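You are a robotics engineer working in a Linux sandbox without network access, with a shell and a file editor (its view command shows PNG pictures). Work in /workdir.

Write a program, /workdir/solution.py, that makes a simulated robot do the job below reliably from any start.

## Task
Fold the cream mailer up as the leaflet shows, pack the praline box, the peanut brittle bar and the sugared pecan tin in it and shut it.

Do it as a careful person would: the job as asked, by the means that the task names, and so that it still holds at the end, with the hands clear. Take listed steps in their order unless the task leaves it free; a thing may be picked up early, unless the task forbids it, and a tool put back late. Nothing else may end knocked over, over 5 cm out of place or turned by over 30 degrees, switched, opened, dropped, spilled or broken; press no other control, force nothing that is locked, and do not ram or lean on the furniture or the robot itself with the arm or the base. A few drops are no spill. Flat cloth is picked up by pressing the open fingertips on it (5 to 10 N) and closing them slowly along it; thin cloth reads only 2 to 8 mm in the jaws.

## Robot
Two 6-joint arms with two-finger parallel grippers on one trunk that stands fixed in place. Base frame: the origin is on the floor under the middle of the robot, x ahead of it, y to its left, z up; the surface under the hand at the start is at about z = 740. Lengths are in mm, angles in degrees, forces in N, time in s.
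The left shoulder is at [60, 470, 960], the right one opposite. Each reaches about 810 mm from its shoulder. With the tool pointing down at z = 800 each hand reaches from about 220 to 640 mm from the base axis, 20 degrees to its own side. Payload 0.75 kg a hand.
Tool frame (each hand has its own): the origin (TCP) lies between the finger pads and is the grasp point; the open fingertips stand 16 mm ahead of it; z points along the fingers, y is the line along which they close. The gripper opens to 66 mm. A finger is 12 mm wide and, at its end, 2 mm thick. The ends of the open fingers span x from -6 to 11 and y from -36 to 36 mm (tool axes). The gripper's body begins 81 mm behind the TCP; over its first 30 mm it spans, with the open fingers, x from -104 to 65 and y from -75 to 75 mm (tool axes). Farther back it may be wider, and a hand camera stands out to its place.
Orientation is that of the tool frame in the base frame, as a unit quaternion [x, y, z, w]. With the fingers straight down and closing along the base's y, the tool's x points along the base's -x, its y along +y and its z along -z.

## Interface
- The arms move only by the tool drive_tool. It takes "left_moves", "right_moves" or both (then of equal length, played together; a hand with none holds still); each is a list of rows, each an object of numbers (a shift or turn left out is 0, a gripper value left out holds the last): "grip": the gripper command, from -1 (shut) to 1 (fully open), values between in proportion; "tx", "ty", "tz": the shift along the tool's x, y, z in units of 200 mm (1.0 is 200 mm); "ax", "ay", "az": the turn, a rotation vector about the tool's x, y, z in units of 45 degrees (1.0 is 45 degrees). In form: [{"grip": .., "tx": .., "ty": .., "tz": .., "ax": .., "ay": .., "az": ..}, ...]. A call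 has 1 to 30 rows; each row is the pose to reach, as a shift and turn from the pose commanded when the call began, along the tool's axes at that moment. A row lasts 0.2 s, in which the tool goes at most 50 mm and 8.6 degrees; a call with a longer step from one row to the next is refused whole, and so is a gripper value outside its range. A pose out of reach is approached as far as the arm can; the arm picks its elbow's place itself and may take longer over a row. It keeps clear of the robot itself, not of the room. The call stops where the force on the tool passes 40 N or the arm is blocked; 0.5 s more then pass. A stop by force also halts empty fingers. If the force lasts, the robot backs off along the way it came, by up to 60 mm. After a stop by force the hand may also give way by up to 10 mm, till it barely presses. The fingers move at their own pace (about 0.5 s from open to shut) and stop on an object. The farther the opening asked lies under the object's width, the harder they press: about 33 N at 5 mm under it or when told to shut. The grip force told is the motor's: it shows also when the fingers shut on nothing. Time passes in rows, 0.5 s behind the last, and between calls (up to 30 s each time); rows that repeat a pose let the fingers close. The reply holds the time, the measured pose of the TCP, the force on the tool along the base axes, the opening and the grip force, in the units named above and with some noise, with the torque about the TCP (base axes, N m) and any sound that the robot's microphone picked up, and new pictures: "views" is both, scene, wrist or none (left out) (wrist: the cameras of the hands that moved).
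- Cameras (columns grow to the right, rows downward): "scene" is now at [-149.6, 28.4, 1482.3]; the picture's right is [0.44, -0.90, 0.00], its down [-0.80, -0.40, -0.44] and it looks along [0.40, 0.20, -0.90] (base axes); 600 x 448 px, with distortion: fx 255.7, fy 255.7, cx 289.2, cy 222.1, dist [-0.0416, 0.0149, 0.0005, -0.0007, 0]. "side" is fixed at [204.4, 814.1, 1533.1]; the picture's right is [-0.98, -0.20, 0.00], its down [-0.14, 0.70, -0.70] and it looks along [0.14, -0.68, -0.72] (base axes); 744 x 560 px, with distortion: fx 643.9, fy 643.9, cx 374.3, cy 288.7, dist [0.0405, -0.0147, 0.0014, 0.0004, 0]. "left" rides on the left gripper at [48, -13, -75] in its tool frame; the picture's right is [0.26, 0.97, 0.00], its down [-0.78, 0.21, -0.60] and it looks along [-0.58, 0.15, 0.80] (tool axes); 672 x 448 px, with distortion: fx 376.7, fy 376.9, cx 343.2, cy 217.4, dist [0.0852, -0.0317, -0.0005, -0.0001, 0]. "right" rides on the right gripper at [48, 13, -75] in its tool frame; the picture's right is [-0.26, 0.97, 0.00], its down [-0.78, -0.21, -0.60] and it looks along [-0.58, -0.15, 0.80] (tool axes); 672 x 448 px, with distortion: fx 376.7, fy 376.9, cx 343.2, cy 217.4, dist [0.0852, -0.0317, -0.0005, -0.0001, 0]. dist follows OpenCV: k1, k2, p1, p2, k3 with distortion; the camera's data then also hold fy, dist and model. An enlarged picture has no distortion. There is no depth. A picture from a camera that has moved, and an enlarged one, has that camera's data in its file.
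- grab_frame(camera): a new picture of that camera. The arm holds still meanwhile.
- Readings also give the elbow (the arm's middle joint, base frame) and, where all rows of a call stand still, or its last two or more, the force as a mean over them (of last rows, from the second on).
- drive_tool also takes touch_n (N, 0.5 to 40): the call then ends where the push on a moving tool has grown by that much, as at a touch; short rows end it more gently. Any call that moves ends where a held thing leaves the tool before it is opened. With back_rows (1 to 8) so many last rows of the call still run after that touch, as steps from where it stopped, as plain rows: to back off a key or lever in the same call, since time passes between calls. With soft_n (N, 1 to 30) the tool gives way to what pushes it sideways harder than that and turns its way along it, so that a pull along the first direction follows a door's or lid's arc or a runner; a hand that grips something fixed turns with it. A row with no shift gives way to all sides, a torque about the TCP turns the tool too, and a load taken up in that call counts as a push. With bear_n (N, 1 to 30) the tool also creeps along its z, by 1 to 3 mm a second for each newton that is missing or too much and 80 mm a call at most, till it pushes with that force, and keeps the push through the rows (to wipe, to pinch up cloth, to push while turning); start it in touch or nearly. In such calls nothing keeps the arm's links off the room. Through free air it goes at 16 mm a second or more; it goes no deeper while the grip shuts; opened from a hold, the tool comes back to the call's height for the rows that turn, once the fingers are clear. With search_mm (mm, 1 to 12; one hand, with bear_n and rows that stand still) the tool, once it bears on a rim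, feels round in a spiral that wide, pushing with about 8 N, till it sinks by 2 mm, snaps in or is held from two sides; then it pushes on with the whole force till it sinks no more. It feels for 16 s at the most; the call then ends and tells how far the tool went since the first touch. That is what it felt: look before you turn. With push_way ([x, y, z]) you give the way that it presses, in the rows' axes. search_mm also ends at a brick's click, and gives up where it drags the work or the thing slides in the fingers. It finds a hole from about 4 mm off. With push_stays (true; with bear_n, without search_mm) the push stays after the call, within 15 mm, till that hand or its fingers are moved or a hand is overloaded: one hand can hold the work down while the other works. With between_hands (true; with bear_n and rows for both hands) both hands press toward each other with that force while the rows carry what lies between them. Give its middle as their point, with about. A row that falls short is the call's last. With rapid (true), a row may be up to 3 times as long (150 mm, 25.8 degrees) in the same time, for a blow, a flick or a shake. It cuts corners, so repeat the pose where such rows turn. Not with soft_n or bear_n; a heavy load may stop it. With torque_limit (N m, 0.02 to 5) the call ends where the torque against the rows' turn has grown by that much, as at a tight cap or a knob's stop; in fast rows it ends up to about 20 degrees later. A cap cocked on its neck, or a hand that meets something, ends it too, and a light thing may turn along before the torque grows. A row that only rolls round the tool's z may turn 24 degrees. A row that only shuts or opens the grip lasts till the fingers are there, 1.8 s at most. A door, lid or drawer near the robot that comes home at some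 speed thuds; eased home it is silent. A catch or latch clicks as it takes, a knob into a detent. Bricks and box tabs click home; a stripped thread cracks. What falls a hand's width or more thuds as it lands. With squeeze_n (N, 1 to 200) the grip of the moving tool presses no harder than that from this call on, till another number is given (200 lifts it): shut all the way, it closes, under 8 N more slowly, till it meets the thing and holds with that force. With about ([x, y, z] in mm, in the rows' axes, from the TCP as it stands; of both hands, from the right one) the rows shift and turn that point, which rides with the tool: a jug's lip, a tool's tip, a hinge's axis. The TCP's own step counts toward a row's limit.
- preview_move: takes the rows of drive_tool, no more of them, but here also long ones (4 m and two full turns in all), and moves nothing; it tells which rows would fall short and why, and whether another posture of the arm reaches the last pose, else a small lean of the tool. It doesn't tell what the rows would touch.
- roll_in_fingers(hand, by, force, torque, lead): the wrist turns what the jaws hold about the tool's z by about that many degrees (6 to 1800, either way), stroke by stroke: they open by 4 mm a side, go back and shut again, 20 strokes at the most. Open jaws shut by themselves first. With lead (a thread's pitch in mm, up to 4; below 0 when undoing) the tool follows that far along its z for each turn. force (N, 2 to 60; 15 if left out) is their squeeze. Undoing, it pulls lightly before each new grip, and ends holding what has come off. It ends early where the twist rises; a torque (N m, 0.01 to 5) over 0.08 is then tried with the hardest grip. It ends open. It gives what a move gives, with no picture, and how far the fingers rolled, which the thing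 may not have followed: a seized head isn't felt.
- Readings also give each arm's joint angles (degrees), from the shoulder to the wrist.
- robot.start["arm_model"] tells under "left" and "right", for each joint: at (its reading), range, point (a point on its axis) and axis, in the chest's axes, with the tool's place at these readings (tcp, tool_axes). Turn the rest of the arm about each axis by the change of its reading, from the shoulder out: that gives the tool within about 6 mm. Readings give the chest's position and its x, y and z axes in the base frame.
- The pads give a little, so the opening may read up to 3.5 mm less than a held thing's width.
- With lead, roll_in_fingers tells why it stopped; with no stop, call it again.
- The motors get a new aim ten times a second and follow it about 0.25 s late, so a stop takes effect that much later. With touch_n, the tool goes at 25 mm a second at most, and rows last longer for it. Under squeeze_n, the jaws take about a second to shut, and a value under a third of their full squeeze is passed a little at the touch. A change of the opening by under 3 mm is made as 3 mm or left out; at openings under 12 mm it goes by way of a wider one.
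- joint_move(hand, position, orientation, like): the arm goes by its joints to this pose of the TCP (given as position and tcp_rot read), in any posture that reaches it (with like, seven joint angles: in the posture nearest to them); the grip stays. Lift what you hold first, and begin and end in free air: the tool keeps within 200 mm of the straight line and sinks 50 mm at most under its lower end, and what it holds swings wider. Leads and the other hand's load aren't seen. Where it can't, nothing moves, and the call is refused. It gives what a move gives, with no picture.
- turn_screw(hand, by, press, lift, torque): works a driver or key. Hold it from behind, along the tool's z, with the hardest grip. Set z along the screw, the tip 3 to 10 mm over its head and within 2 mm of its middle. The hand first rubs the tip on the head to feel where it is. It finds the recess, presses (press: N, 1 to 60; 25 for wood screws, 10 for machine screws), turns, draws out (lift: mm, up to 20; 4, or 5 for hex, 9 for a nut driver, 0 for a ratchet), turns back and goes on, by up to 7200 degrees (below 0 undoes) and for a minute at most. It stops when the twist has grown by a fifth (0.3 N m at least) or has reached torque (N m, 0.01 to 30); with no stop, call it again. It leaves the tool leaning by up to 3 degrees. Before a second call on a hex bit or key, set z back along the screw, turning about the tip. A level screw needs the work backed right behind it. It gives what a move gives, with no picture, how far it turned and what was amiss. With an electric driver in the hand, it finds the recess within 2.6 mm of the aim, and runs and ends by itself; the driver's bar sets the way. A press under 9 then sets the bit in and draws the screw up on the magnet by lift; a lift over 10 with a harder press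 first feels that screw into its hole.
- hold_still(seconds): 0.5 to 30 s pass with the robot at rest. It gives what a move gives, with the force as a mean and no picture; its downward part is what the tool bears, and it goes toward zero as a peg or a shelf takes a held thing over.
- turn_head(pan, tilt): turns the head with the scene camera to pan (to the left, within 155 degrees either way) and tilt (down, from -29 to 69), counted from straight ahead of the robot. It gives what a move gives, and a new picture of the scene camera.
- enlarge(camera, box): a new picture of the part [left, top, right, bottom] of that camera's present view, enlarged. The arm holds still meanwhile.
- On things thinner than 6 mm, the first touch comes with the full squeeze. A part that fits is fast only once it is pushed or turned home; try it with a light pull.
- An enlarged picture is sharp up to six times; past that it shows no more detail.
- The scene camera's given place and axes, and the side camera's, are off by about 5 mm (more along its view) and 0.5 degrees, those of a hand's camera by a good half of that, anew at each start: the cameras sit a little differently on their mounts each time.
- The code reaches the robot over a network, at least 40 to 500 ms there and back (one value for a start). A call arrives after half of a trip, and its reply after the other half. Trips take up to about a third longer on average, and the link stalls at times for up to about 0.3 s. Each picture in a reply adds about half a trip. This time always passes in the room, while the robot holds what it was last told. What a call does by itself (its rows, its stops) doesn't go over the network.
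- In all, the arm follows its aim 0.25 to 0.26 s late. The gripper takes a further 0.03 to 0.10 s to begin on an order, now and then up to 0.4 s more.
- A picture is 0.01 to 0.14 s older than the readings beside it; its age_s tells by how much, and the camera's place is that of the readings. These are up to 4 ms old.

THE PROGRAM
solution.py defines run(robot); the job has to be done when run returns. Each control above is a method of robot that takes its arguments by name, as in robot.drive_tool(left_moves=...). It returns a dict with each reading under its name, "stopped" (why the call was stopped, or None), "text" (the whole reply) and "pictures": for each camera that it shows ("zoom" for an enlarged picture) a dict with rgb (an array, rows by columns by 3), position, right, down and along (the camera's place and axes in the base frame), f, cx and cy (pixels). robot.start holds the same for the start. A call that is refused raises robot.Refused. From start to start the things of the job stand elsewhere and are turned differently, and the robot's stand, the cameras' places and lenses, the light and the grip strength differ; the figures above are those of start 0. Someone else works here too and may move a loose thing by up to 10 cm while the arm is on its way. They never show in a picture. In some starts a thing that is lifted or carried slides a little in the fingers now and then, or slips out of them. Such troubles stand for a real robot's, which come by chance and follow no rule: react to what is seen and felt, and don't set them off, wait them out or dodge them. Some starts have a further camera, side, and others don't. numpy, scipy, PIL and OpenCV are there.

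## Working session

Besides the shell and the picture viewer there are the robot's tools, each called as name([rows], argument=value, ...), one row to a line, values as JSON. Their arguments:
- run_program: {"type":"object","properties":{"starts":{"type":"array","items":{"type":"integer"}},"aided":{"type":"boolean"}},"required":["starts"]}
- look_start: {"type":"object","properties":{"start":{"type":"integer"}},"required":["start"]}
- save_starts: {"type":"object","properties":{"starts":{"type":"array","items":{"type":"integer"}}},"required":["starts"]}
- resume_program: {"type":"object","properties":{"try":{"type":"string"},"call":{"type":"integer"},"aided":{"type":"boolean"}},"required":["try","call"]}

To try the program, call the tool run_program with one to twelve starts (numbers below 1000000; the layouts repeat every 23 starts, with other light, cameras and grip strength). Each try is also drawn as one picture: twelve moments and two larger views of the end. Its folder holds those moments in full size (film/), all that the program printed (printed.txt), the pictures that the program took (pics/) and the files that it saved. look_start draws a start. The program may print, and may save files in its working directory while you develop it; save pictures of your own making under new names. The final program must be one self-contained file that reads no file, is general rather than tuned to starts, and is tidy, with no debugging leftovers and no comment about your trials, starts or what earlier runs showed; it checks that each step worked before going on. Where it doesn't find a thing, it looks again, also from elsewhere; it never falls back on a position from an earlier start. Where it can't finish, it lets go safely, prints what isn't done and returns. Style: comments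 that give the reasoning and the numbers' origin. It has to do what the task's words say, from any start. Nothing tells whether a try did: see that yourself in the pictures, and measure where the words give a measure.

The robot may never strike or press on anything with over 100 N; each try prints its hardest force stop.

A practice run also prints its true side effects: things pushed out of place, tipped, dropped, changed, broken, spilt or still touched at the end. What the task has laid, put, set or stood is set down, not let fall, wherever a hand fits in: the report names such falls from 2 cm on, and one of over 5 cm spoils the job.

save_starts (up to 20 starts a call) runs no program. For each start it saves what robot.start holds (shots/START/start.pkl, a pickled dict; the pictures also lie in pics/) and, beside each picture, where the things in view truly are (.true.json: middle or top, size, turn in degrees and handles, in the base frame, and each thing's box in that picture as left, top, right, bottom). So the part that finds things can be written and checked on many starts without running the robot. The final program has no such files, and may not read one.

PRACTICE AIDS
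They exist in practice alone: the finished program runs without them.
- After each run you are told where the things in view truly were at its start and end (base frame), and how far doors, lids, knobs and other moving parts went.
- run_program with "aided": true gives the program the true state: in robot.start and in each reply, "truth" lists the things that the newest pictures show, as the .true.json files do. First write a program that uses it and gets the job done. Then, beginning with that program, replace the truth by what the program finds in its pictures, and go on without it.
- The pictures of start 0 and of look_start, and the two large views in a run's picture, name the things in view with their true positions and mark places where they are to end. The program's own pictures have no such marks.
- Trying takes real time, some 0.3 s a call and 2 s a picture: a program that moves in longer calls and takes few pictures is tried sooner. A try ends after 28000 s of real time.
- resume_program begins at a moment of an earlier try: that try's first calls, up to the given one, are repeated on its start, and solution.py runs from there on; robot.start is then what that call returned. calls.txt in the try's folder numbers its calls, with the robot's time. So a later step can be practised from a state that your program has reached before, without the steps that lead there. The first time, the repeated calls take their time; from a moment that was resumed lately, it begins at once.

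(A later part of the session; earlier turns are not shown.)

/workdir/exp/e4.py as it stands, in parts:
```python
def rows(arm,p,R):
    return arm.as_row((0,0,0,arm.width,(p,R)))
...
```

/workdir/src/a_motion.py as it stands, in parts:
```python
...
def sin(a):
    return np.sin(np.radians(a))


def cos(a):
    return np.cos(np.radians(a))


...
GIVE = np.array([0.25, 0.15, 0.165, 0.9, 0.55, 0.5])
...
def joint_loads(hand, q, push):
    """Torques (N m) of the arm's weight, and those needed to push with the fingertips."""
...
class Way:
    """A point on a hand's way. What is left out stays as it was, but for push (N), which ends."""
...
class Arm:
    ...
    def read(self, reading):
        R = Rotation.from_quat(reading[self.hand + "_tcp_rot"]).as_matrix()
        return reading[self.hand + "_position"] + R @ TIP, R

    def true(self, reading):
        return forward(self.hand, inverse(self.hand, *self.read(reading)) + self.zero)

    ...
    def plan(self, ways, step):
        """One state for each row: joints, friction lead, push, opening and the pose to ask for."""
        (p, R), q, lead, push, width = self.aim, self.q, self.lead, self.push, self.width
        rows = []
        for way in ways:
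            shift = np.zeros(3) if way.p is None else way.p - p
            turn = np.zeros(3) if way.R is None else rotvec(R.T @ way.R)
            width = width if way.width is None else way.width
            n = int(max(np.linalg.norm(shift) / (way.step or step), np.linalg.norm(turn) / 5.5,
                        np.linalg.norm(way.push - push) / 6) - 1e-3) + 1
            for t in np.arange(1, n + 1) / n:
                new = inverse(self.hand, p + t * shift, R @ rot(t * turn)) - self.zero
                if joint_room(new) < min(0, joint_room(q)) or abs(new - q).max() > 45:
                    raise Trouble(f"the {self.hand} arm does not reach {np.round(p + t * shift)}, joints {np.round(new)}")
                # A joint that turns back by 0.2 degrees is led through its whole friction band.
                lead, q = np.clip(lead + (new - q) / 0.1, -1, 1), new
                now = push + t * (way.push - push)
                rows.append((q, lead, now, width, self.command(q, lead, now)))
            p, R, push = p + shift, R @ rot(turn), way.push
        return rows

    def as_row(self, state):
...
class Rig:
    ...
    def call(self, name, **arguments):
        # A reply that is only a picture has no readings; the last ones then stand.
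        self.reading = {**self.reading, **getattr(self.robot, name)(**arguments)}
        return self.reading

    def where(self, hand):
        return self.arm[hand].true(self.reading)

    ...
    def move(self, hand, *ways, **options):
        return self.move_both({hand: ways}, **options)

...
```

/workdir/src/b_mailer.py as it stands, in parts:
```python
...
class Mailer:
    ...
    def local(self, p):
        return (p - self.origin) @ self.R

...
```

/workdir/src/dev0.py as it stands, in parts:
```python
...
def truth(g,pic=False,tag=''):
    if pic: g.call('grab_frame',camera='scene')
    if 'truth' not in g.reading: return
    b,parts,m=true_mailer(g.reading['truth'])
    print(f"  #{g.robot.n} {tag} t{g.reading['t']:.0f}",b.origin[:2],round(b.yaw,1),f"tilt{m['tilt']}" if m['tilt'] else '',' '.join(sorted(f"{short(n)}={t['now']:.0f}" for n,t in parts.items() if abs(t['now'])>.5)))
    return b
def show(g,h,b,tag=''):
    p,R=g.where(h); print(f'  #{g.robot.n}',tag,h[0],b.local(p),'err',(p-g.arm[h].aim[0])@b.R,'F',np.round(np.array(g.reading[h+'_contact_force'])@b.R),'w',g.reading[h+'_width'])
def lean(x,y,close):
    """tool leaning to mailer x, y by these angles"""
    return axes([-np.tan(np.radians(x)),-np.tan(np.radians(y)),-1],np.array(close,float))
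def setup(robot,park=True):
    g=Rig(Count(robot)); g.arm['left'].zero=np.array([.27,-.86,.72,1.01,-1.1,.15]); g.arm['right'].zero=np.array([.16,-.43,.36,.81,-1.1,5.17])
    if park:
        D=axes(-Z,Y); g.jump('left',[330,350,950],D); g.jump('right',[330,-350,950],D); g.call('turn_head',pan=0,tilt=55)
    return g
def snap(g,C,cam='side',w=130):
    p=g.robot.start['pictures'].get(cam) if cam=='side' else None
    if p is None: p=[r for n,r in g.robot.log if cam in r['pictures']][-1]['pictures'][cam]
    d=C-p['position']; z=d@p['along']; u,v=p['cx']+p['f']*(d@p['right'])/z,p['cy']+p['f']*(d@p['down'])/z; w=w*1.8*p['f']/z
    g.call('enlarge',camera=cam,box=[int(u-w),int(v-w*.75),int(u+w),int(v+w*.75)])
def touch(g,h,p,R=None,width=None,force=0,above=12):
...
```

```bash
cd /workdir; cat src/b_mailer.py src/dev0.py; cat exp/e5.py; cat dry.py; cat sheet.py
```

```text
# ------------------------------------------------------------------ the mailer
# Its frame: the middle of the floor panel's underside; x along the long side, y toward the
# lid, z up. All outlines are measured from pictures of the flat blank.

CARD = 3.0


def mirrored(half):
    return half + [(-x, y) for x, y in half[::-1]]


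def make_panels():
    """name: (parent, a point of the crease, its axis, outline when flat). Parents come first."""
    panels = {
        "floor": (None, (0, 0), X, mirrored([(93.3, -44), (93.3, 44)])),
        "front": ("floor", (0, -44), -X, mirrored(
            [(0, -95.6), (5.3, -97), (9.3, -101), (10.7, -106.3), (89.8, -106.3), (89.8, -44)])),
        "back": ("floor", (0, 44), X, mirrored([(89.8, 44), (89.8, 107.3)])),
        "lid": ("back", (0, 107.3), X, mirrored([(82.1, 107.3), (82.1, 191.8)])),
        "tuck": ("lid", (0, 191.8), X, mirrored(
            [(77, 191.8), (77, 226), (75.4, 234.6), (70.5, 242), (63, 246.8), (54.5, 248.4)])),
    }
    ear = [(89.8, 47), (124.5, 47), (128.3, 50.7), (128.3, 88.5), (104, 103.5), (89.8, 104.7)]
    sides = {
        "outer": ("floor", 93.3, [(93.3, -44), (97, -45.4), (156, -45.4), (156, 45.4), (97, 45.4), (93.3, 44)]),
        "top": ("outer", 156.4, [(156.4, -41), (163.1, -41), (163.1, 41), (156.4, 41)]),
        "inner": ("top", 163.1, [(163.1, -41), (222, -38), (222, 38), (163.1, 41)]),
        "front ear": ("front", 89.8, [(x, -y) for x, y in ear]),
        "back ear": ("back", 89.8, ear),
        "wing": ("lid", 82.1, [(82.1, 109.8), (91, 111), (100, 114.2), (109, 119.5), (118, 126.8),
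                               (126.5, 135.6), (135, 146), (135, 166.3), (82.1, 184.8)]),
    }
    for hand, side in SIDE.items():
        for name, (parent, x, outline) in sides.items():
            parent = f"{hand} {parent}" if parent in sides else parent
            panels[f"{hand} {name}"] = (parent, (side * x, 0), -side * Y, [(side * u, v) for u, v in outline])
    return {name: (parent, np.array([*point, CARD / 2]), axis, np.array(outline, float))
            for name, (parent, point, axis, outline) in panels.items()}


PANELS = make_panels()
CREASES = list(PANELS)[1:]


class Mailer:
    """Where the mailer stands and how far each crease is folded (0 flat, 90 square)."""

    def __init__(self, origin, R, angles=None):
        self.origin, self.R = np.array(origin, float), R
        self.angles = {**dict.fromkeys(CREASES, 0.0), **(angles or {})}

    def folded(self, angles):
        return Mailer(self.origin, self.R, {**self.angles, **angles})

    def at(self, *p):
        return self.origin + self.R @ np.array(p, float)

    def local(self, p):
        return (p - self.origin) @ self.R

    @property
    def yaw(self):
        return np.degrees(np.arctan2(self.R[1, 0], self.R[0, 0]))

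    def frames(self):
        """For each panel (R, t): a point p of the flat blank now lies at R p + t."""
        frames = {"floor": (self.R, self.origin)}
        for name in CREASES:
            parent, point, axis, _ = PANELS[name]
            R, t = frames[parent]
            turned = R @ rot(axis * self.angles[name])
            frames[name] = (turned, t + R @ point - turned @ point)
        return frames

    def on(self, name, *p):
        R, t = self.frames()[name]
        return R @ np.array(p, float) + t
import pickle
np.set_printoptions(precision=1,suppress=True,linewidth=200)
class Count:
    def __init__(s,robot): s._r=robot; s.n=0; s.start=robot.start; s.Refused=robot.Refused; s.log=[]
    def __getattr__(s,name):
        def f(**k):
            s.n+=1; r=getattr(s._r,name)(**k)
            if r['pictures']: s.log.append((s.n,r))
            for l in r['text'].split('\n'):
                if any(w in l for w in ('sound','heard','click','thud')): print('   ',s.n,l)
            return r
        return f
def myname(n): return n[13:].replace('lid wing','wing').replace('wall top','top').replace(' wall','').replace(' flap','')
def short(n): return ''.join(w[0] for w in n.replace('wing','W').replace('top','T').replace('tuck','K').replace('lid','D').split())
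KNOWN={}
def pivot(n):
    P=PANELS[n]; y={'front ear':-76.1,'back ear':76.4,'wing':147.9}.get(n.split(' ',1)[-1],P[1][1]); return P[1][0],y,1.5
def true_mailer(T,known=KNOWN):
    m=[t for t in T if t['name']=='cream mailer'][0]; parts={myname(t['name']):t for t in T if 'now' in t}
    known.update({n:t['now'] for n,t in parts.items()})
    def res(x):
        b=Mailer([x[0],x[1],740],rot_z(x[2]),known); F=b.frames(); o=[x[:2]-m['centre'][:2],[(x[2]-m['yaw'])]]
        for n,t in parts.items():
            chain_=[];k=PANELS[n][0]
            while k!='floor': chain_.append(k); k=PANELS[k][0]
            if all(c in parts for c in chain_): o.append((F[n][0]@pivot(n)+F[n][1]-t['pivot'])[:2])
        return np.concatenate(o)
    x=least_squares(res,[*m['centre'][:2],m['yaw']],loss='soft_l1').x
    return Mailer([x[0],x[1],740],rot_z(x[2]),known),parts,m
def truth(g,pic=False,tag=''):
    if pic: g.call('grab_frame',camera='scene')
    if 'truth' not in g.reading: return
    b,parts,m=true_mailer(g.reading['truth'])
    print(f"  #{g.robot.n} {tag} t{g.reading['t']:.0f}",b.origin[:2],round(b.yaw,1),f"tilt{m['tilt']}" if m['tilt'] else '',' '.join(sorted(f"{short(n)}={t['now']:.0f}" for n,t in parts.items() if abs(t['now'])>.5)))
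    return b
def show(g,h,b,tag=''):
    p,R=g.where(h); print(f'  #{g.robot.n}',tag,h[0],b.local(p),'err',(p-g.arm[h].aim[0])@b.R,'F',np.round(np.array(g.reading[h+'_contact_force'])@b.R),'w',g.reading[h+'_width'])
def lean(x,y,close):
    """tool leaning to mailer x, y by these angles"""
    return axes([-np.tan(np.radians(x)),-np.tan(np.radians(y)),-1],np.array(close,float))
def setup(robot,park=True):
    g=Rig(Count(robot)); g.arm['left'].zero=np.array([.27,-.86,.72,1.01,-1.1,.15]); g.arm['right'].zero=np.array([.16,-.43,.36,.81,-1.1,5.17])
    if park:
        D=axes(-Z,Y); g.jump('left',[330,350,950],D); g.jump('right',[330,-350,950],D); g.call('turn_head',pan=0,tilt=55)
    return g
def snap(g,C,cam='side',w=130):
    p=g.robot.start['pictures'].get(cam) if cam=='side' else None
    if p is None: p=[r for n,r in g.robot.log if cam in r['pictures']][-1]['pictures'][cam]
    d=C-p['position']; z=d@p['along']; u,v=p['cx']+p['f']*(d@p['right'])/z,p['cy']+p['f']*(d@p['down'])/z; w=w*1.8*p['f']/z
    g.call('enlarge',camera=cam,box=[int(u-w),int(v-w*.75),int(u+w),int(v+w*.75)])
def touch(g,h,p,R=None,width=None,force=0,above=12):
    g.move(h,Way(p+above*Z,R,width),Way(p-1*Z,step=3))
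    for i in range(6):
        q=g.where(h)[0]
        if q[2]-g.arm[h].aim[0][2]>2: break
        g.move(h,Way(g.arm[h].aim[0]-3*Z,step=3))
    q=g.where(h)[0]
    if force: g.move(h,Way(q,push=-force*Z))
    return q
def run(robot):
    g=setup(robot); b=truth(g); M=b.R; W=b.at
    g.move('right',Way(W(30,10,60),M@lean(40,0,-Y),50)); touch(g,'right',W(30,10,6),force=10); show(g,'right',b)
    g.move('left',Way(W(-240,25,60),M@lean(-30,0,-X),66))
    for ln,w,pre,close in ((15,66,6,-X),(30,66,6,-X),(45,66,6,-X),(55,66,6,-X),(30,66,12,-X),(45,66,12,-X),(30,0,8,-X),(40,0,8,Y),(30,66,8,Y-X)):
        b=truth(g,True); W=b.at; M=b.R
        R=M@lean(-ln,0,close); off=R[:,1]*w/2*np.sign(R[2,1]+1e-9)
        g.move('left',Way(W(-229,25,30)+off,R,w)); q=touch(g,'left',W(-229,25,3)+off); z=q[2]-off[2]-740
        g.move('left',Way(W(-229,25,z+.3)+off),Way(W(-222+pre,25,z+.3)+off,step=3)); print(ln,w,pre,'z',round(z,1),b.local(g.where('left')[0]-off),np.round(g.reading['left_contact_force']@M)); truth(g)
        g.move('left',Way(W(-222+pre,25,z+6)+off,step=1),Way(W(-222+pre,25,z+16)+off,step=2)); print('     ',b.local(g.where('left')[0]-off),np.round(g.reading['left_contact_force']@M)); truth(g)
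        g.move('left',Way(W(-240,25,z+16)+off))
"""kinematic dry run of solution.py: catches typos and reach errors"""
import pickle,sys,json,os,numpy as np
from scipy.spatial.transform import Rotation as Ro
def box(x,y,z): return np.array([[a,b,c] for a in np.linspace(*x,5) for b in np.linspace(*y,5) for c in np.linspace(*z,5)],float)
HP=np.vstack([box((-19,19),(-75,75),(-106,-79)),box((-37,28),(-30,30),(-140,-90)),box((-105,-37),(-22,22),(-140,-100)),box((-26,28),(-28,28),(-225,-140)),box((38,65),(-25,25),(-97,-72))])
class Fake:
    class Refused(Exception): pass
    def __init__(s,n):
        s.start=pickle.load(open(f'/workdir/shots/{n}/start.pkl','rb')); s.start['truth']=json.load(open(f'/workdir/shots/{n}/pics/000_scene.true.json'))['things']; s.r=dict(s.start); s.start['truth'][0]['centre'][0]+=float(os.environ.get('DX',0))
    def joint_move(s,hand,position,orientation,like=None):
        s.r[hand+'_position']=list(position); s.r[hand+'_tcp_rot']=list(orientation); return dict(s.r)
    def drive_tool(s,**k):
        for h in ('left','right'):
            if h+'_moves' in k:
                a=np.array([[0]*6]+[[w.get(n,0) for n in ('tx','ty','tz','ax','ay','az')] for w in k[h+'_moves']]); assert len(a)<=31
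                d=np.linalg.norm(np.diff(a[:,:3],axis=0),axis=1).max()*200; Q=Ro.from_rotvec(a[:,3:]*45,degrees=True); t=np.degrees((Q[:-1].inv()*Q[1:]).magnitude().max())
                assert d<50 and t<8.6,(d,t)
                R=Ro.from_quat(s.r[h+'_tcp_rot'])
                for row,qq in zip(a,Q):
                    P=(R*qq).apply(HP)+s.r[h+'_position']+R.apply(row[:3]*200); c=np.maximum(P[:,0]-180,P[:,2]-833).min()
                    if c<5: print('stand',h,round(c),file=sys.stderr); break
                pass; s.r[h+'_position']=(s.r[h+'_position']+R.apply(a[-1,:3]*200)).tolist(); s.r[h+'_tcp_rot']=(R*Q[-1]).as_quat().tolist()
        return dict(s.r)
    def preview_move(s,**k): return {**s.r,'text':'every row is in reach'}
    def __getattr__(s,n): return lambda **k: dict(s.r)
import runpy,io,contextlib
os.chdir('/workdir/tmp')
f=runpy.run_path('/workdir/solution.py')['run']
with contextlib.redirect_stdout(io.StringIO()): f(Fake(int(sys.argv[1]) if len(sys.argv)>1 else 4))
print('dry ok')
import sys,glob,cv2,numpy as np
# usage: sheet.py [run|-] pattern cols width [first last]
run=sorted(glob.glob('/workdir/runs/*'))[-1] if sys.argv[1]=='-' else glob.glob(f'/workdir/runs/{int(sys.argv[1]):03d}_*')[0]
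fs=sorted(glob.glob(f'{run}/{sys.argv[2]}')); cols=int(sys.argv[3]); w=int(sys.argv[4]); h=w*3//4
if len(sys.argv)>5: fs=eval('fs['+sys.argv[5]+']') if ':' in sys.argv[5] else [fs[int(i)] for i in sys.argv[5].split(',')]
ims=[]
for f in fs:
    im=cv2.resize(cv2.imread(f),(w,h),interpolation=cv2.INTER_AREA); cv2.putText(im,f.split('/')[-1][:-4],(3,16),0,.55,(0,255,0),2); ims.append(im)
while len(ims)%cols: ims.append(ims[0]*0)
cv2.imwrite('/workdir/tmp/a.png',np.vstack([np.hstack(ims[i:i+cols]) for i in range(0,len(ims),cols)])); print(run,len(fs))
```

View /workdir/start0/pics/000_scene.png

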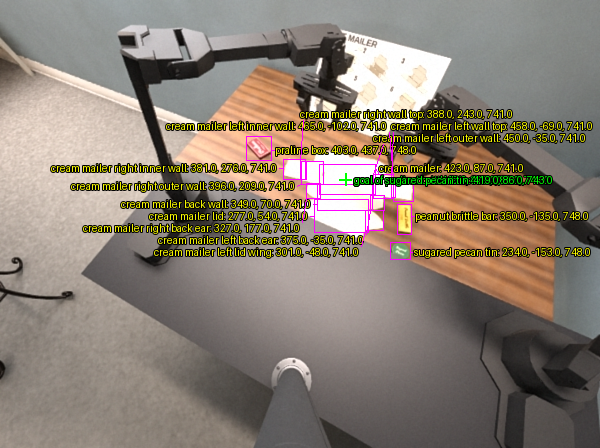

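```bash
cd /workdir; ls runs; ls runs/012*/ runs/012*/film; cat runs/012*/printed.txt; python3 -c "
import json
for t in json.load(open('shots/4/pics/000_scene.true.json'))['things']: print(t)
"
```

```text
003_start4
004_start4
005_start4
006_start4
007_start4
008_start4
009_start4
010_start4
011_start4
012_start4
runs/012_start4/:
calls.txt
film
film.png
pics
printed.txt
solution.py

runs/012_start4/film:
00_0s.png
01_11s.png
02_20s.png
03_29s.png
04_38s.png
05_47s.png
06_57s.png
07_67s.png
08_77s.png
09_87s.png
10_93s.png
11_103s.png
  #3  t5 [353.1 -24.1] -93.7  
  #9  r [27.8 10.   8.6] err [-0.1  0.  -0.1] F [ 2. -0.  2.] w 50.0
  #12  t14 [354.6 -22.5] -93.8  
15 66 6 z 4.6 [-216.6   25.6    5.3] [-4. -4.  1.]
  #18  t20 [354.5 -28.9] -93.5  
      [-214.8   25.5   20.9] [-1. -1. -4.]
  #20  t23 [354.5 -29.7] -93.5  
  #23  t24 [354.5 -29.8] -93.5  
30 66 6 z 4.5 [-216.1   25.3    5.2] [-3. -5.  3.]
  #29  t29 [354.4 -37.1] -93.2  
      [-214.2   27.5   21.8] [ 1.  2. -4.]
  #31  t32 [354.3 -37.6] -93.1  
  #34  t33 [354.3 -37.6] -93.1  
45 66 6 z 4.7 [-216.4   25.8    4.9] [-3. -6.  2.]
  #40  t38 [354.  -45.4] -92.3  
      [-216.5   23.2   19.7] [ 1.  3. -5.]
  #42  t41 [354.  -45.5] -92.3  
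  #45  t42 [354.  -45.5] -92.3  
55 66 6 z 4.6 [-216.    25.2    4.8] [-2. -4.  3.]
  #51  t47 [353.8 -53.7] -91.4  
      [-216.1   24.9   20.7] [ 2.  4. -4.]
  #53  t50 [353.8 -54. ] -91.5  
  #56  t51 [353.8 -54. ] -91.5  
30 66 12 z 4.6 [-211.    25.4    4.8] [-3. -3.  2.]
  #62  t57 [354.  -67.2] -90.8  
      [-208.8   26.1   21.3] [ 0.  1. -4.]
  #64  t60 [354.  -67.8] -90.7  
  #67  t61 [354.  -67.8] -90.7  
45 66 12 z 4.5 [-210.7   25.2    4.5] [-2. -4.  4.]
  #73  t67 [353.  -81.4] -90.4  
      [-209.6   24.6   20.5] [ 2.  4. -4.]
  #75  t70 [353. -82.] -90.5  
  #78  t71 [353. -82.] -90.5  
30 0 8 z 3.9 [-215.    25.6    4.3] [-4. -4.  1.]
  #86  t77 [349.3 -91.7] -91.3  
      [-213.9   24.6   18.9] [ 4.  4. -4.]
  #88  t80 [349.1 -92.2] -91.4  
  #91  t81 [349.1 -92.2] -91.4  
40 0 8 z 7.3 [-214.6   26.8    9.2] [-4. -4.  4.]
  #97  t89 [347.5 -97.4] -92.0  
      [-213.5   24.5   23.3] [ 3.  3. -5.]
  #99  t92 [347.1 -98.2] -92.1  
  #102  t93 [347.1 -98.2] -92.1  
30 66 8 z 6.4 [-215.    27.3    8.2] [-5. -4.  4.]
  #108  t99 [ 345.1 -103.9] -92.8  
      [-212.6   25.9   22.4] [ 1.  1. -4.]
  #110  t102 [ 345.2 -104. ] -92.7  
{'name': 'cream mailer', 'centre': [353.0, -24.0, 741.0], 'size': [186.0, 88.0, 3.0], 'yaw': -94.0, 'tilt': 0, 'foot_top_z': [740.0, 743.0], 'box': [276, 256, 335, 285]}
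{'name': 'praline box', 'centre': [559.0, 249.0, 748.0], 'size': [95.0, 50.0, 16.0], 'yaw': 8.0, 'tilt': 0, 'foot_top_z': [740.0, 756.0], 'box': [230, 209, 245, 231]}
{'name': 'cream mailer inside', 'top': [357.0, -25.0, 743.0], 'size': [142.0, 61.0], 'yaw': -94.0}
{'name': 'peanut brittle bar', 'centre': [391.0, -324.0, 748.0], 'size': [100.0, 40.0, 16.0], 'yaw': 33.0, 'tilt': 0, 'foot_top_z': [740.0, 756.0], 'box': [380, 252, 410, 279]}
{'name': 'sugared pecan tin', 'centre': [629.0, -235.0, 748.0], 'size': [53.0, 53.0, 16.0], 'yaw': 49.0, 'tilt': 0, 'foot_top_z': [740.0, 756.0], 'box': [353, 208, 366, 220]}
{'name': 'cream mailer right outer wall', 'centre': [345.0, -149.0, 741.0], 'moves': 'turns', 'axis': [-1.0, 0.06, 0.0], 'pivot': [347.0, -117.0, 741.0], 'now': -0.0, 'shut_open': [90.0, 0.0], 'box': [334, 262, 354, 288]}
{'name': 'cream mailer right wall top', 'centre': [343.0, -184.0, 741.0], 'moves': 'turns', 'axis': [-1.0, 0.06, 0.0], 'pivot': [343.0, -180.0, 741.0], 'now': -0.0, 'shut_open': [90.0, 0.0], 'box': [353, 265, 356, 287]}
{'name': 'cream mailer right front ear', 'centre': [273.0, -128.0, 741.0], 'handles': [[276.0, -142.0, 741.0]], 'moves': 'turns', 'axis': [-1.0, 0.06, 0.0], 'pivot': [272.0, -109.0, 741.0], 'now': -0.0, 'shut_open': [90.0, 0.0], 'box': [333, 285, 345, 303]}
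{'name': 'cream mailer right inner wall', 'centre': [341.0, -218.0, 741.0], 'handles': [[340.0, -241.0, 741.0]], 'moves': 'turns', 'axis': [-1.0, 0.06, 0.0], 'pivot': [343.0, -187.0, 741.0], 'now': -0.0, 'shut_open': [90.0, 0.0], 'box': [355, 265, 375, 289]}
{'name': 'cream mailer right back ear', 'centre': [420.0, -138.0, 741.0], 'handles': [[416.0, -150.0, 741.0]], 'moves': 'turns', 'axis': [-1.0, 0.06, 0.0], 'pivot': [424.0, -119.0, 741.0], 'now': 0.0, 'shut_open': [90.0, 0.0], 'box': [334, 248, 345, 263]}
{'name': 'cream mailer left front ear', 'centre': [287.0, 89.0, 741.0], 'handles': [[291.0, 102.0, 741.0]], 'moves': 'turns', 'axis': [1.0, -0.06, 0.0], 'pivot': [283.0, 70.0, 741.0], 'now': -0.0, 'shut_open': [90.0, 0.0], 'box': [264, 278, 277, 296]}
{'name': 'cream mailer front wall', 'centre': [278.0, -20.0, 741.0], 'moves': 'turns', 'axis': [0.06, 1.0, 0.0], 'pivot': [309.0, -22.0, 741.0], 'now': -0.0, 'shut_open': [90.0, 0.0], 'box': [275, 278, 333, 303]}
{'name': 'cream mailer left outer wall', 'centre': [361.0, 100.0, 741.0], 'moves': 'turns', 'axis': [1.0, -0.06, 0.0], 'pivot': [359.0, 69.0, 741.0], 'now': -0.0, 'shut_open': [90.0, 0.0], 'box': [258, 254, 281, 279]}
{'name': 'cream mailer left wall top', 'centre': [363.0, 135.0, 741.0], 'moves': 'turns', 'axis': [1.0, -0.06, 0.0], 'pivot': [363.0, 132.0, 741.0], 'now': -0.0, 'shut_open': [90.0, 0.0], 'box': [256, 255, 263, 275]}
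{'name': 'cream mailer back wall', 'centre': [429.0, -29.0, 741.0], 'moves': 'turns', 'axis': [-0.06, -1.0, 0.0], 'pivot': [397.0, -27.0, 741.0], 'now': -0.0, 'shut_open': [90.0, 0.0], 'box': [281, 242, 334, 262]}
{'name': 'cream mailer left inner wall', 'centre': [366.0, 169.0, 741.0], 'handles': [[367.0, 192.0, 741.0]], 'moves': 'turns', 'axis': [1.0, -0.06, 0.0], 'pivot': [364.0, 138.0, 741.0], 'now': -0.0, 'shut_open': [90.0, 0.0], 'box': [239, 253, 261, 275]}
```

```bash
cd /workdir; python3 - <<'E'
s=open('src/a_motion.py').read()
old=s[s.index("                # A joint that turns back"):s.index("                rows.append((q, lead")]
new='''                now = push + t * (way.push - push)
                # A joint that turns or pushes back by 0.2 degrees is led through its friction band.
                change = new - q + GIVE * joint_loads(self.hand, new, (way.push - push) / n)[1]
                lead, q = np.clip(lead + change / 0.1, -1, 1), new
'''
s=s.replace(old,new); open('src/a_motion.py','w').write(s)
E
cat > exp/e6.py <<'E'
def run(robot):
    g=setup(robot); b=truth(g); M=b.R; W=b.at
    g.move('right',Way(W(30,10,60),M@lean(40,0,-Y),50)); touch(g,'right',W(30,10,6),force=12); show(g,'right',b)
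    g.move('left',Way(W(-240,25,60),M@lean(-30,0,-X),66))
    for ln,w,pre,close,up in ((30,66,6,-X,16),(15,66,6,-X,16),(50,66,6,-X,16),(30,66,10,-X,30)):
        b=truth(g,True); W=b.at; M=b.R
        R=M@lean(-ln,0,close); off=R[:,1]*w/2*np.sign(R[2,1]+1e-9)
        g.move('left',Way(W(-229,25,30)+off,R,w)); q=touch(g,'left',W(-229,25,3)+off); z=q[2]-off[2]-740
        g.move('left',Way(W(-229,25,z+.3)+off),Way(W(-222+pre,25,z+.3)+off,step=3)); print(ln,w,pre,'z',round(z,1),b.local(g.where('left')[0]-off),np.round(g.reading['left_contact_force']@M)); truth(g)
        g.move('left',Way(W(-222+pre,25,z+6)+off,step=1),Way(W(-222+pre+up**2/120,25,z+up)+off,step=2)); print('     ',b.local(g.where('left')[0]-off),np.round(g.reading['left_contact_force']@M)); truth(g)
        snap(g,W(-200,0,0),w=80)
        g.move('left',Way(W(-240,25,z+up)+off)); truth(g)
E
cat src/a_motion.py src/b_mailer.py src/dev0.py exp/e6.py > solution.py; python3 dry.py
```

```text
dry ok
```

run_program(starts=[4], aided=true)

```text
start 4: the program ran to its end; ended at 56 s after 59 calls; force stops 0; side effects: gift box is still touched; picture: runs/013_start4/film.png
truly, at the start (base frame, mm): cream mailer middle [353.0, -24.0, 741.0], turned -94.0 degrees; praline box middle [559.0, 249.0, 748.0], turned 8.0 degrees; cream mailer inside top [357.0, -25.0, 743.0], turned -94.0 degrees; peanut brittle bar middle [391.0, -324.0, 748.0], turned 33.0 degrees; sugared pecan tin middle [629.0, -235.0, 748.0], turned 49.0 degrees; cream mailer right outer wall middle [345.0, -149.0, 741.0], turned to -0.0 degrees (shut 90.0, open 0.0); cream mailer right wall top middle [343.0, -184.0, 741.0], turned to -0.0 degrees (shut 90.0, open 0.0); cream mailer right front ear middle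 [273.0, -128.0, 741.0], turned to -0.0 degrees (shut 90.0, open 0.0); cream mailer right inner wall middle [341.0, -218.0, 741.0], turned to -0.0 degrees (shut 90.0, open 0.0); cream mailer right back ear middle [420.0, -138.0, 741.0], turned to 0.0 degrees (shut 90.0, open 0.0); cream mailer left front ear middle [287.0, 89.0, 741.0], turned to -0.0 degrees (shut 90.0, open 0.0); cream mailer front wall middle [278.0, -20.0, 741.0], turned to -0.0 degrees (shut 90.0, open 0.0); cream mailer left outer wall middle [361.0, 100.0, 741.0], turned to -0.0 degrees (shut 90.0, open 0.0); cream mailer left wall top middle [363.0, 135.0, 741.0], turned to -0.0 degrees (shut 90.0, open 0.0); cream mailer back wall middle [429.0, -29.0, 741.0], turned to -0.0 degrees (shut 90.0, open 0.0); cream mailer left inner wall middle [366.0, 169.0, 741.0], turned to -0.0 degrees (shut 90.0, open 0.0)
truly, at the end (base frame, mm): cream mailer middle [355.0, -25.0, 741.0], turned -95.0 degrees; praline box middle [559.0, 249.0, 748.0], turned 8.0 degrees; cream mailer inside top [359.0, -26.0, 743.0], turned -95.0 degrees; peanut brittle bar middle [391.0, -324.0, 748.0], turned 33.0 degrees; sugared pecan tin middle [629.0, -235.0, 748.0], turned 49.0 degrees; cream mailer left inner wall middle [372.0, 168.0, 742.0], turned to 0.1 degrees (shut 90.0, open 0.0); cream mailer back wall middle [431.0, -32.0, 742.0], turned to 0.0 degrees (shut 90.0, open 0.0); cream mailer right outer wall middle [344.0, -150.0, 742.0], turned to 0.1 degrees (shut 90.0, open 0.0); cream mailer left wall top middle [369.0, 134.0, 742.0], turned to -0.1 degrees (shut 90.0, open 0.0); cream mailer front wall middle [280.0, -19.0, 742.0], turned to 0.0 degrees (shut 90.0, open 0.0); cream mailer right back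 ear middle [419.0, -140.0, 742.0], turned to 0.0 degrees (shut 90.0, open 0.0); cream mailer right front ear middle [272.0, -127.0, 742.0], turned to 0.0 degrees (shut 90.0, open 0.0); cream mailer left outer wall middle [366.0, 99.0, 742.0], turned to 0.2 degrees (shut 90.0, open 0.0); cream mailer right wall top middle [341.0, -185.0, 742.0], turned to -0.0 degrees (shut 90.0, open 0.0); cream mailer left back ear middle [438.0, 77.0, 742.0], turned to 0.0 degrees (shut 90.0, open 0.0); cream mailer lid middle [504.0, -39.0, 742.0], turned to -0.0 degrees (shut 90.0, open 0.0)
truly, parts that move: cream mailer right outer wall turns from 90 (shut) to 0 (open) degrees: -0 at the start, -0 to 0.1 on the way, 0.1 at the end; cream mailer right wall top turns from 90 (shut) to 0 (open) degrees: -0 at the start, -0 to -0 on the way, -0 at the end; cream mailer right front ear turns from 90 (shut) to 0 (open) degrees: -0 at the start, -0 to -0 on the way, 0 at the end; cream mailer right inner wall turns from 90 (shut) to 0 (open) degrees: -0 at the start, -0 to -0 on the way, -0 at the end; cream mailer right back ear turns from 90 (shut) to 0 (open) degrees: 0 at the start, 0 to 0 on the way, 0 at the end; cream mailer left front ear turns from 90 (shut) to 0 (open) degrees: -0 at the start, -0 to -0 on the way, 0 at the end; cream mailer front wall turns from 90 (shut) to 0 (open) degrees: -0 at the start, -0 to -0 on the way, 0 at the end; cream mailer left outer wall turns from 90 (shut) to 0 (open) degrees: -0 at the start, -0 to 3.6 on the way, 0.2 at the end
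  #3  t5 [353.1 -24.1] -93.7  
  #9  r [27.4  9.4  8.6] err [ 0.3  0.  -0.1] F [-1.  1. 10.] w 50.0
  #12  t14 [354. -23.] -93.7  
30 66 6 z 4.8 [-222.8   27.4    4.7] [-8. -7.  5.]
  #18  t20 [354.  -23.1] -93.8  
      [-221.3   27.6   18.1] [-5. -2. -4.]
  #20  t23 [354.  -23.1] -93.9  lT=4 li=4 lo=2
  #23  t24 [354.  -23.4] -93.9  lT=1 li=1
  #24  t24 [354.  -23.4] -93.9  lT=1 li=1
15 66 6 z 4.4 [-222.3   26.3    4.4] [-9. -8.  5.]
  #30  t29 [354.  -23.3] -93.9  lT=1 li=1
      [-221.    26.4   17.9] [-5. -3. -4.]
  #32  t32 [354.2 -23.9] -94.0  lT=3 li=3 lo=4
  #35  t34 [354.2 -23.9] -94.0  lT=1 li=1
  #36  t34 [354.2 -23.9] -94.0  lT=1 li=1
50 66 6 z 4.7 [-223.    28.     4.8] [-7. -5.  6.]
  #42  t40 [354.2 -23.9] -94.1  lT=1 li=1
      [-221.8   29.5   19.6] [-2.  5. -4.]
  #44  t43 [354.3 -24. ] -94.1  lT=4 li=4 lo=3
  #47  t44 [354.3 -24. ] -94.1  lT=1 li=1
  #48  t44 [354.3 -24. ] -94.1  lT=1 li=1
30 66 10 z 4.7 [-222.6   27.1    4.6] [-13. -11.  12.]
  #54  t50 [354.4 -24.2] -94.3  
      [-215.1   29.8   32.2] [-6. -2. -2.]
  #56  t54 [355.1 -25.2] -95.1  lT=13 li=13
  #59  t56 [355.1 -25.4] -95.2
```

```bash
cd /workdir; cat runs/013*/printed.txt; python3 sheet.py - 'pics/*zoom.png' 2 500
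```

```text
  #3  t5 [353.1 -24.1] -93.7  
  #9  r [27.4  9.4  8.6] err [ 0.3  0.  -0.1] F [-1.  1. 10.] w 50.0
  #12  t14 [354. -23.] -93.7  
30 66 6 z 4.8 [-222.8   27.4    4.7] [-8. -7.  5.]
  #18  t20 [354.  -23.1] -93.8  
      [-221.3   27.6   18.1] [-5. -2. -4.]
  #20  t23 [354.  -23.1] -93.9  lT=4 li=4 lo=2
  #23  t24 [354.  -23.4] -93.9  lT=1 li=1
  #24  t24 [354.  -23.4] -93.9  lT=1 li=1
15 66 6 z 4.4 [-222.3   26.3    4.4] [-9. -8.  5.]
  #30  t29 [354.  -23.3] -93.9  lT=1 li=1
      [-221.    26.4   17.9] [-5. -3. -4.]
  #32  t32 [354.2 -23.9] -94.0  lT=3 li=3 lo=4
  #35  t34 [354.2 -23.9] -94.0  lT=1 li=1
  #36  t34 [354.2 -23.9] -94.0  lT=1 li=1
50 66 6 z 4.7 [-223.    28.     4.8] [-7. -5.  6.]
  #42  t40 [354.2 -23.9] -94.1  lT=1 li=1
      [-221.8   29.5   19.6] [-2.  5. -4.]
  #44  t43 [354.3 -24. ] -94.1  lT=4 li=4 lo=3
  #47  t44 [354.3 -24. ] -94.1  lT=1 li=1
  #48  t44 [354.3 -24. ] -94.1  lT=1 li=1
30 66 10 z 4.7 [-222.6   27.1    4.6] [-13. -11.  12.]
  #54  t50 [354.4 -24.2] -94.3  
      [-215.1   29.8   32.2] [-6. -2. -2.]
  #56  t54 [355.1 -25.2] -95.1  lT=13 li=13
  #59  t56 [355.1 -25.4] -95.2  
/workdir/runs/013_start4 4
```

View /workdir/tmp/a.png

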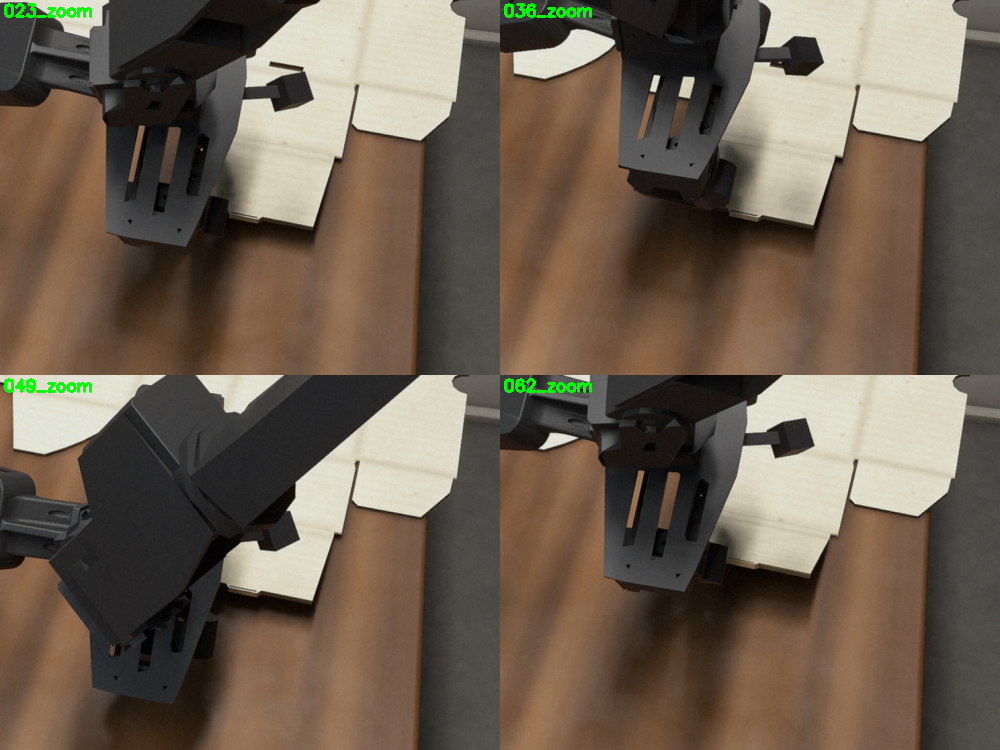

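```bash
cd /workdir; cat > exp/e7.py <<'E'
def run(robot):
    g=setup(robot); b=truth(g); M=b.R; W=b.at
    g.move('right',Way(W(30,10,60),M@lean(40,0,-Y),50)); touch(g,'right',W(30,10,6),force=14); show(g,'right',b)
    R=M@lean(-40,0,-X); w=66; off=R[:,1]*w/2*np.sign(R[2,1]+1e-9)
    g.move('left',Way(W(-240,25,60)+off,R,66))
    b=truth(g,True); W=b.at
    q=touch(g,'left',W(-229,25,3)+off); z=q[2]-off[2]-740
    g.move('left',Way(W(-229,25,z+.3)+off),Way(W(-216,25,z+.3)+off,step=3)); truth(g)
    off=off+(z-1)*Z
    for a0,a1 in ((0,20),(20,40),(40,60)):
        g.move('left',*[Way(W(-160-56*cos(a),25,1.5+56*sin(a))+off,step=3) for a in np.linspace(a0,a1,5)[1:]]); show(g,'left',b); truth(g,True,f'arc{a1}')
    g.move('left',Way(W(-160-80*cos(60),25,80*sin(60))+off),Way(W(-260,25,40)+off)); truth(g,True,'released')
    g.call('hold_still',seconds=10); truth(g,True,'10s'); snap(g,W(-160,0,20),w=110)
    # closed fingers under the flap, push the outer wall
    R=M@lean(-60,0,-X)
    g.move('left',Way(W(-240,0,14),R,0),Way(W(-190,0,10),step=10)); truth(g,True,'under')
    for a in (30,60,90,110,125):
        r=50
        P=lambda a,r: W(-93.3-r*cos(a)-2*sin(a),0,z+r*sin(a)-2*cos(a))
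        try:
            g.move('left',Way(P(a-25,r+10) if a>30 else W(-170,0,20),step=10),Way(P(a,r),step=5)); show(g,'left',b); truth(g,True,f'push{a}')
            if a>=60: snap(g,W(-100,0,40),w=110)
            g.move('left',Way(W(-190,0,15),step=10)); truth(g,True,'released')
        except Trouble as e: print(e); break
    g.call('hold_still',seconds=20); truth(g,True,'20s')
E
cat src/a_motion.py src/b_mailer.py src/dev0.py exp/e7.py > solution.py; python3 dry.py
```

```text
dry ok
```

run_program(starts=[4], aided=true)

```text
start 4: the program crashed; ended at 41 s after 33 calls; force stops 1, the hardest at 44 N; side effects: gift box is still touched; picture: runs/014_start4/film.png
truly, at the start (base frame, mm): cream mailer middle [353.0, -24.0, 741.0], turned -94.0 degrees; praline box middle [559.0, 249.0, 748.0], turned 8.0 degrees; cream mailer inside top [357.0, -25.0, 743.0], turned -94.0 degrees; peanut brittle bar middle [391.0, -324.0, 748.0], turned 33.0 degrees; sugared pecan tin middle [629.0, -235.0, 748.0], turned 49.0 degrees; cream mailer right outer wall middle [345.0, -149.0, 741.0], turned to -0.0 degrees (shut 90.0, open 0.0); cream mailer right wall top middle [343.0, -184.0, 741.0], turned to -0.0 degrees (shut 90.0, open 0.0); cream mailer right front ear middle [273.0, -128.0, 741.0], turned to -0.0 degrees (shut 90.0, open 0.0); cream mailer right inner wall middle [341.0, -218.0, 741.0], turned to -0.0 degrees (shut 90.0, open 0.0); cream mailer right back ear middle [420.0, -138.0, 741.0], turned to 0.0 degrees (shut 90.0, open 0.0); cream mailer left front ear middle [287.0, 89.0, 741.0], turned to -0.0 degrees (shut 90.0, open 0.0); cream mailer front wall middle [278.0, -20.0, 741.0], turned to -0.0 degrees (shut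 90.0, open 0.0); cream mailer left outer wall middle [361.0, 100.0, 741.0], turned to -0.0 degrees (shut 90.0, open 0.0); cream mailer left wall top middle [363.0, 135.0, 741.0], turned to -0.0 degrees (shut 90.0, open 0.0); cream mailer back wall middle [429.0, -29.0, 741.0], turned to -0.0 degrees (shut 90.0, open 0.0); cream mailer left inner wall middle [366.0, 169.0, 741.0], turned to -0.0 degrees (shut 90.0, open 0.0)
truly, at the end (base frame, mm): cream mailer middle [354.0, -23.0, 741.0], turned -94.0 degrees; praline box middle [559.0, 249.0, 748.0], turned 8.0 degrees; cream mailer inside top [358.0, -23.0, 743.0], turned -94.0 degrees; peanut brittle bar middle [391.0, -324.0, 748.0], turned 33.0 degrees; sugared pecan tin middle [629.0, -235.0, 748.0], turned 49.0 degrees; cream mailer left inner wall middle [367.0, 170.0, 743.0], turned to 1.1 degrees (shut 90.0, open 0.0); cream mailer back wall middle [430.0, -28.0, 741.0], turned to -0.0 degrees (shut 90.0, open 0.0); cream mailer right outer wall middle [346.0, -148.0, 742.0], turned to 0.0 degrees (shut 90.0, open 0.0); cream mailer front wall middle [279.0, -18.0, 742.0], turned to 0.0 degrees (shut 90.0, open 0.0); cream mailer right back ear middle [420.0, -137.0, 742.0], turned to 0.0 degrees (shut 90.0, open 0.0); cream mailer left wall top middle [365.0, 137.0, 742.0], turned to 1.2 degrees (shut 90.0, open 0.0); cream mailer right front ear middle [273.0, -127.0, 742.0], turned to 0.0 degrees (shut 90.0, open 0.0); cream mailer right wall top middle [343.0, -183.0, 742.0], turned to -0.0 degrees (shut 90.0, open 0.0); cream mailer left outer wall middle [362.0, 102.0, 742.0], turned to 0.3 degrees (shut 90.0, open 0.0); cream mailer lid middle [503.0, -33.0, 741.0], turned to 0.0 degrees (shut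 90.0, open 0.0); cream mailer right lid wing middle [495.0, -137.0, 741.0], turned to 0.0 degrees (shut 90.0, open 0.0)
truly, parts that move: cream mailer right outer wall turns from 90 (shut) to 0 (open) degrees: -0 at the start, -0 to -0 on the way, 0 at the end; cream mailer right wall top turns from 90 (shut) to 0 (open) degrees: -0 at the start, -0 to -0 on the way, -0 at the end; cream mailer right front ear turns from 90 (shut) to 0 (open) degrees: -0 at the start, -0 to -0 on the way, 0 at the end; cream mailer right inner wall turns from 90 (shut) to 0 (open) degrees: -0 at the start, -0 to -0 on the way, -0 at the end; cream mailer right back ear turns from 90 (shut) to 0 (open) degrees: 0 at the start, 0 to 0 on the way, 0 at the end; cream mailer left front ear turns from 90 (shut) to 0 (open) degrees: -0 at the start, -0 to -0 on the way, -0 at the end; cream mailer front wall turns from 90 (shut) to 0 (open) degrees: -0 at the start, -0 to -0 on the way, 0 at the end; cream mailer left outer wall turns from 90 (shut) to 0 (open) degrees: -0 at the start, -0 to 0.3 on the way, 0.3 at the end
  #3  t5 [353.1 -24.1] -93.7  
  #9  r [28.2 10.1  8.8] err [0.3 0.  0.1] F [-2.  0. 12.] w 50.0
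  #12  t15 [354. -23.] -93.7  
  #16  t19 [354.  -23.1] -93.8  
  #18  l [-186.2   26.1   46.3] err [1.1 1.1 0.8] F [-0.  1. -5.] w 65.9
  #19 arc20 t21 [354.  -23.1] -93.8  lT=1 li=1
  #21  l [-177.8   25.4   62.4] err [-0.2  0.4  0. ] F [-0. -0. -4.] w 65.9
  #22 arc40 t24 [354.  -23.1] -93.8  lT=1 li=1
  #24  l [-163.1   25.    74.5] err [-0.4 -0.1 -0.3] F [-1. -0. -4.] w 65.9
  #25 arc60 t26 [354.  -23.2] -93.8  lT=1 li=1
  #28 released t28 [354.  -23.1] -93.8  lT=1 li=1
  #30 10s t39 [354.  -23.1] -93.8  lT=1 li=1
Traceback (most recent call last):
  File "solution.py", line 400, in run
    g.move('left',Way(W(-240,0,14),R,0),Way(W(-190,0,10),step=10)); truth(g,True,'under')
    ~~~~~~^^^^^^^^^^^^^^^^^^^^^^^^^^^^^^^^^^^^^^^^^^^^^^^^^^^^^^^^
  File "solution.py", line 228, in move
    return self.move_both({hand: ways}, **options)
           ~~~~~~~~~~~~~~^^^^^^^^^^^^^^^^^^^^^^^^^
  File "solution.py", line 245, in move_both
    raise Trouble("the arm was stopped: " + str(self.reading["stopped"]))
<run_path>.Trouble: the arm was stopped: stopped in row 7 (left hand): the force on the tool passed its limit at 44 N (the readings are from after the stop); the commanded pose is now the measured one
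```

```bash
cd /workdir; cat $(ls -d runs/* | tail -1)/printed.txt; python3 sheet.py - 'pics/*zoom.png' 3 400
```

```text
  #3  t5 [353.1 -24.1] -93.7  
  #9  r [28.2 10.1  8.8] err [0.3 0.  0.1] F [-2.  0. 12.] w 50.0
  #12  t15 [354. -23.] -93.7  
  #16  t19 [354.  -23.1] -93.8  
  #18  l [-186.2   26.1   46.3] err [1.1 1.1 0.8] F [-0.  1. -5.] w 65.9
  #19 arc20 t21 [354.  -23.1] -93.8  lT=1 li=1
  #21  l [-177.8   25.4   62.4] err [-0.2  0.4  0. ] F [-0. -0. -4.] w 65.9
  #22 arc40 t24 [354.  -23.1] -93.8  lT=1 li=1
  #24  l [-163.1   25.    74.5] err [-0.4 -0.1 -0.3] F [-1. -0. -4.] w 65.9
  #25 arc60 t26 [354.  -23.2] -93.8  lT=1 li=1
  #28 released t28 [354.  -23.1] -93.8  lT=1 li=1
  #30 10s t39 [354.  -23.1] -93.8  lT=1 li=1
Traceback (most recent call last):
  File "solution.py", line 400, in run
    g.move('left',Way(W(-240,0,14),R,0),Way(W(-190,0,10),step=10)); truth(g,True,'under')
    ~~~~~~^^^^^^^^^^^^^^^^^^^^^^^^^^^^^^^^^^^^^^^^^^^^^^^^^^^^^^^^
  File "solution.py", line 228, in move
    return self.move_both({hand: ways}, **options)
           ~~~~~~~~~~~~~~^^^^^^^^^^^^^^^^^^^^^^^^^
  File "solution.py", line 245, in move_both
    raise Trouble("the arm was stopped: " + str(self.reading["stopped"]))
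<run_path>.Trouble: the arm was stopped: stopped in row 7 (left hand): the force on the tool passed its limit at 44 N (the readings are from after the stop); the commanded pose is now the measured one
/workdir/runs/014_start4 1
```

```bash
cd /workdir; cat > exp/e7.py <<'E'
def run(robot):
    g=setup(robot); b=truth(g); M=b.R; W=b.at
    g.move('right',Way(W(30,10,60),M@lean(40,0,-Y),50)); touch(g,'right',W(30,10,6),force=16); show(g,'right',b)
    R=M@lean(-50,0,-X); w=66; off=R[:,1]*w/2*np.sign(R[2,1]+1e-9); off0=off
    g.move('left',Way(W(-240,25,60)+off,R,66))
    b=truth(g,True); W=b.at
    q=touch(g,'left',W(-229,25,3)+off); z=q[2]-off[2]-740
    g.move('left',Way(W(-229,25,z+.3)+off),Way(W(-212,25,z+.3)+off,step=3)); show(g,'left',b); truth(g)
    g.move('left',Way(W(-212,25,z+6)+off,step=1)); show(g,'left',b); truth(g)
    off=off+(z-1)*Z
    for a0,a1 in ((6,20),(20,40),(40,60),(60,80)):
        g.move('left',*[Way(W(-160-51*cos(a),25,1.5+51*sin(a))+off,step=2) for a in np.linspace(a0,a1,5)[1:]]); show(g,'left',b); truth(g,True,f'arc{a1}')
    snap(g,W(-160,0,20),w=110)
    g.move('left',Way(W(-200,25,65)+off,step=3),Way(W(-260,25,40)+off)); truth(g,True,'released')
    g.call('hold_still',seconds=10); b=truth(g,True,'10s'); snap(g,W(-160,0,20),w=110)
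    if b.angles['left inner']<3: return
    g.move('left',Way(W(-240,0,5)+off),Way(W(-200,0,5)+off,step=10)); truth(g,True,'under')
    for a in (30,60,90,110,125):
        r=50
        P=lambda a,r: W(-93.3-r*cos(a)-2*sin(a),0,r*sin(a)-2*cos(a))+off
        try:
            g.move('left',Way(P(a-25,r+10) if a>30 else W(-170,0,20)+off,step=10),Way(P(a,r),step=5)); show(g,'left',b); truth(g,True,f'push{a}')
            if a>=60: snap(g,W(-100,0,40),w=110)
            g.move('left',Way(W(-190,0,12)+off,step=10)); truth(g,True,'released')
        except Trouble as e: print(e); break
    g.call('hold_still',seconds=20); truth(g,True,'20s')
E
cat src/a_motion.py src/b_mailer.py src/dev0.py exp/e7.py > solution.py; python3 dry.py
```

```text
dry ok
```

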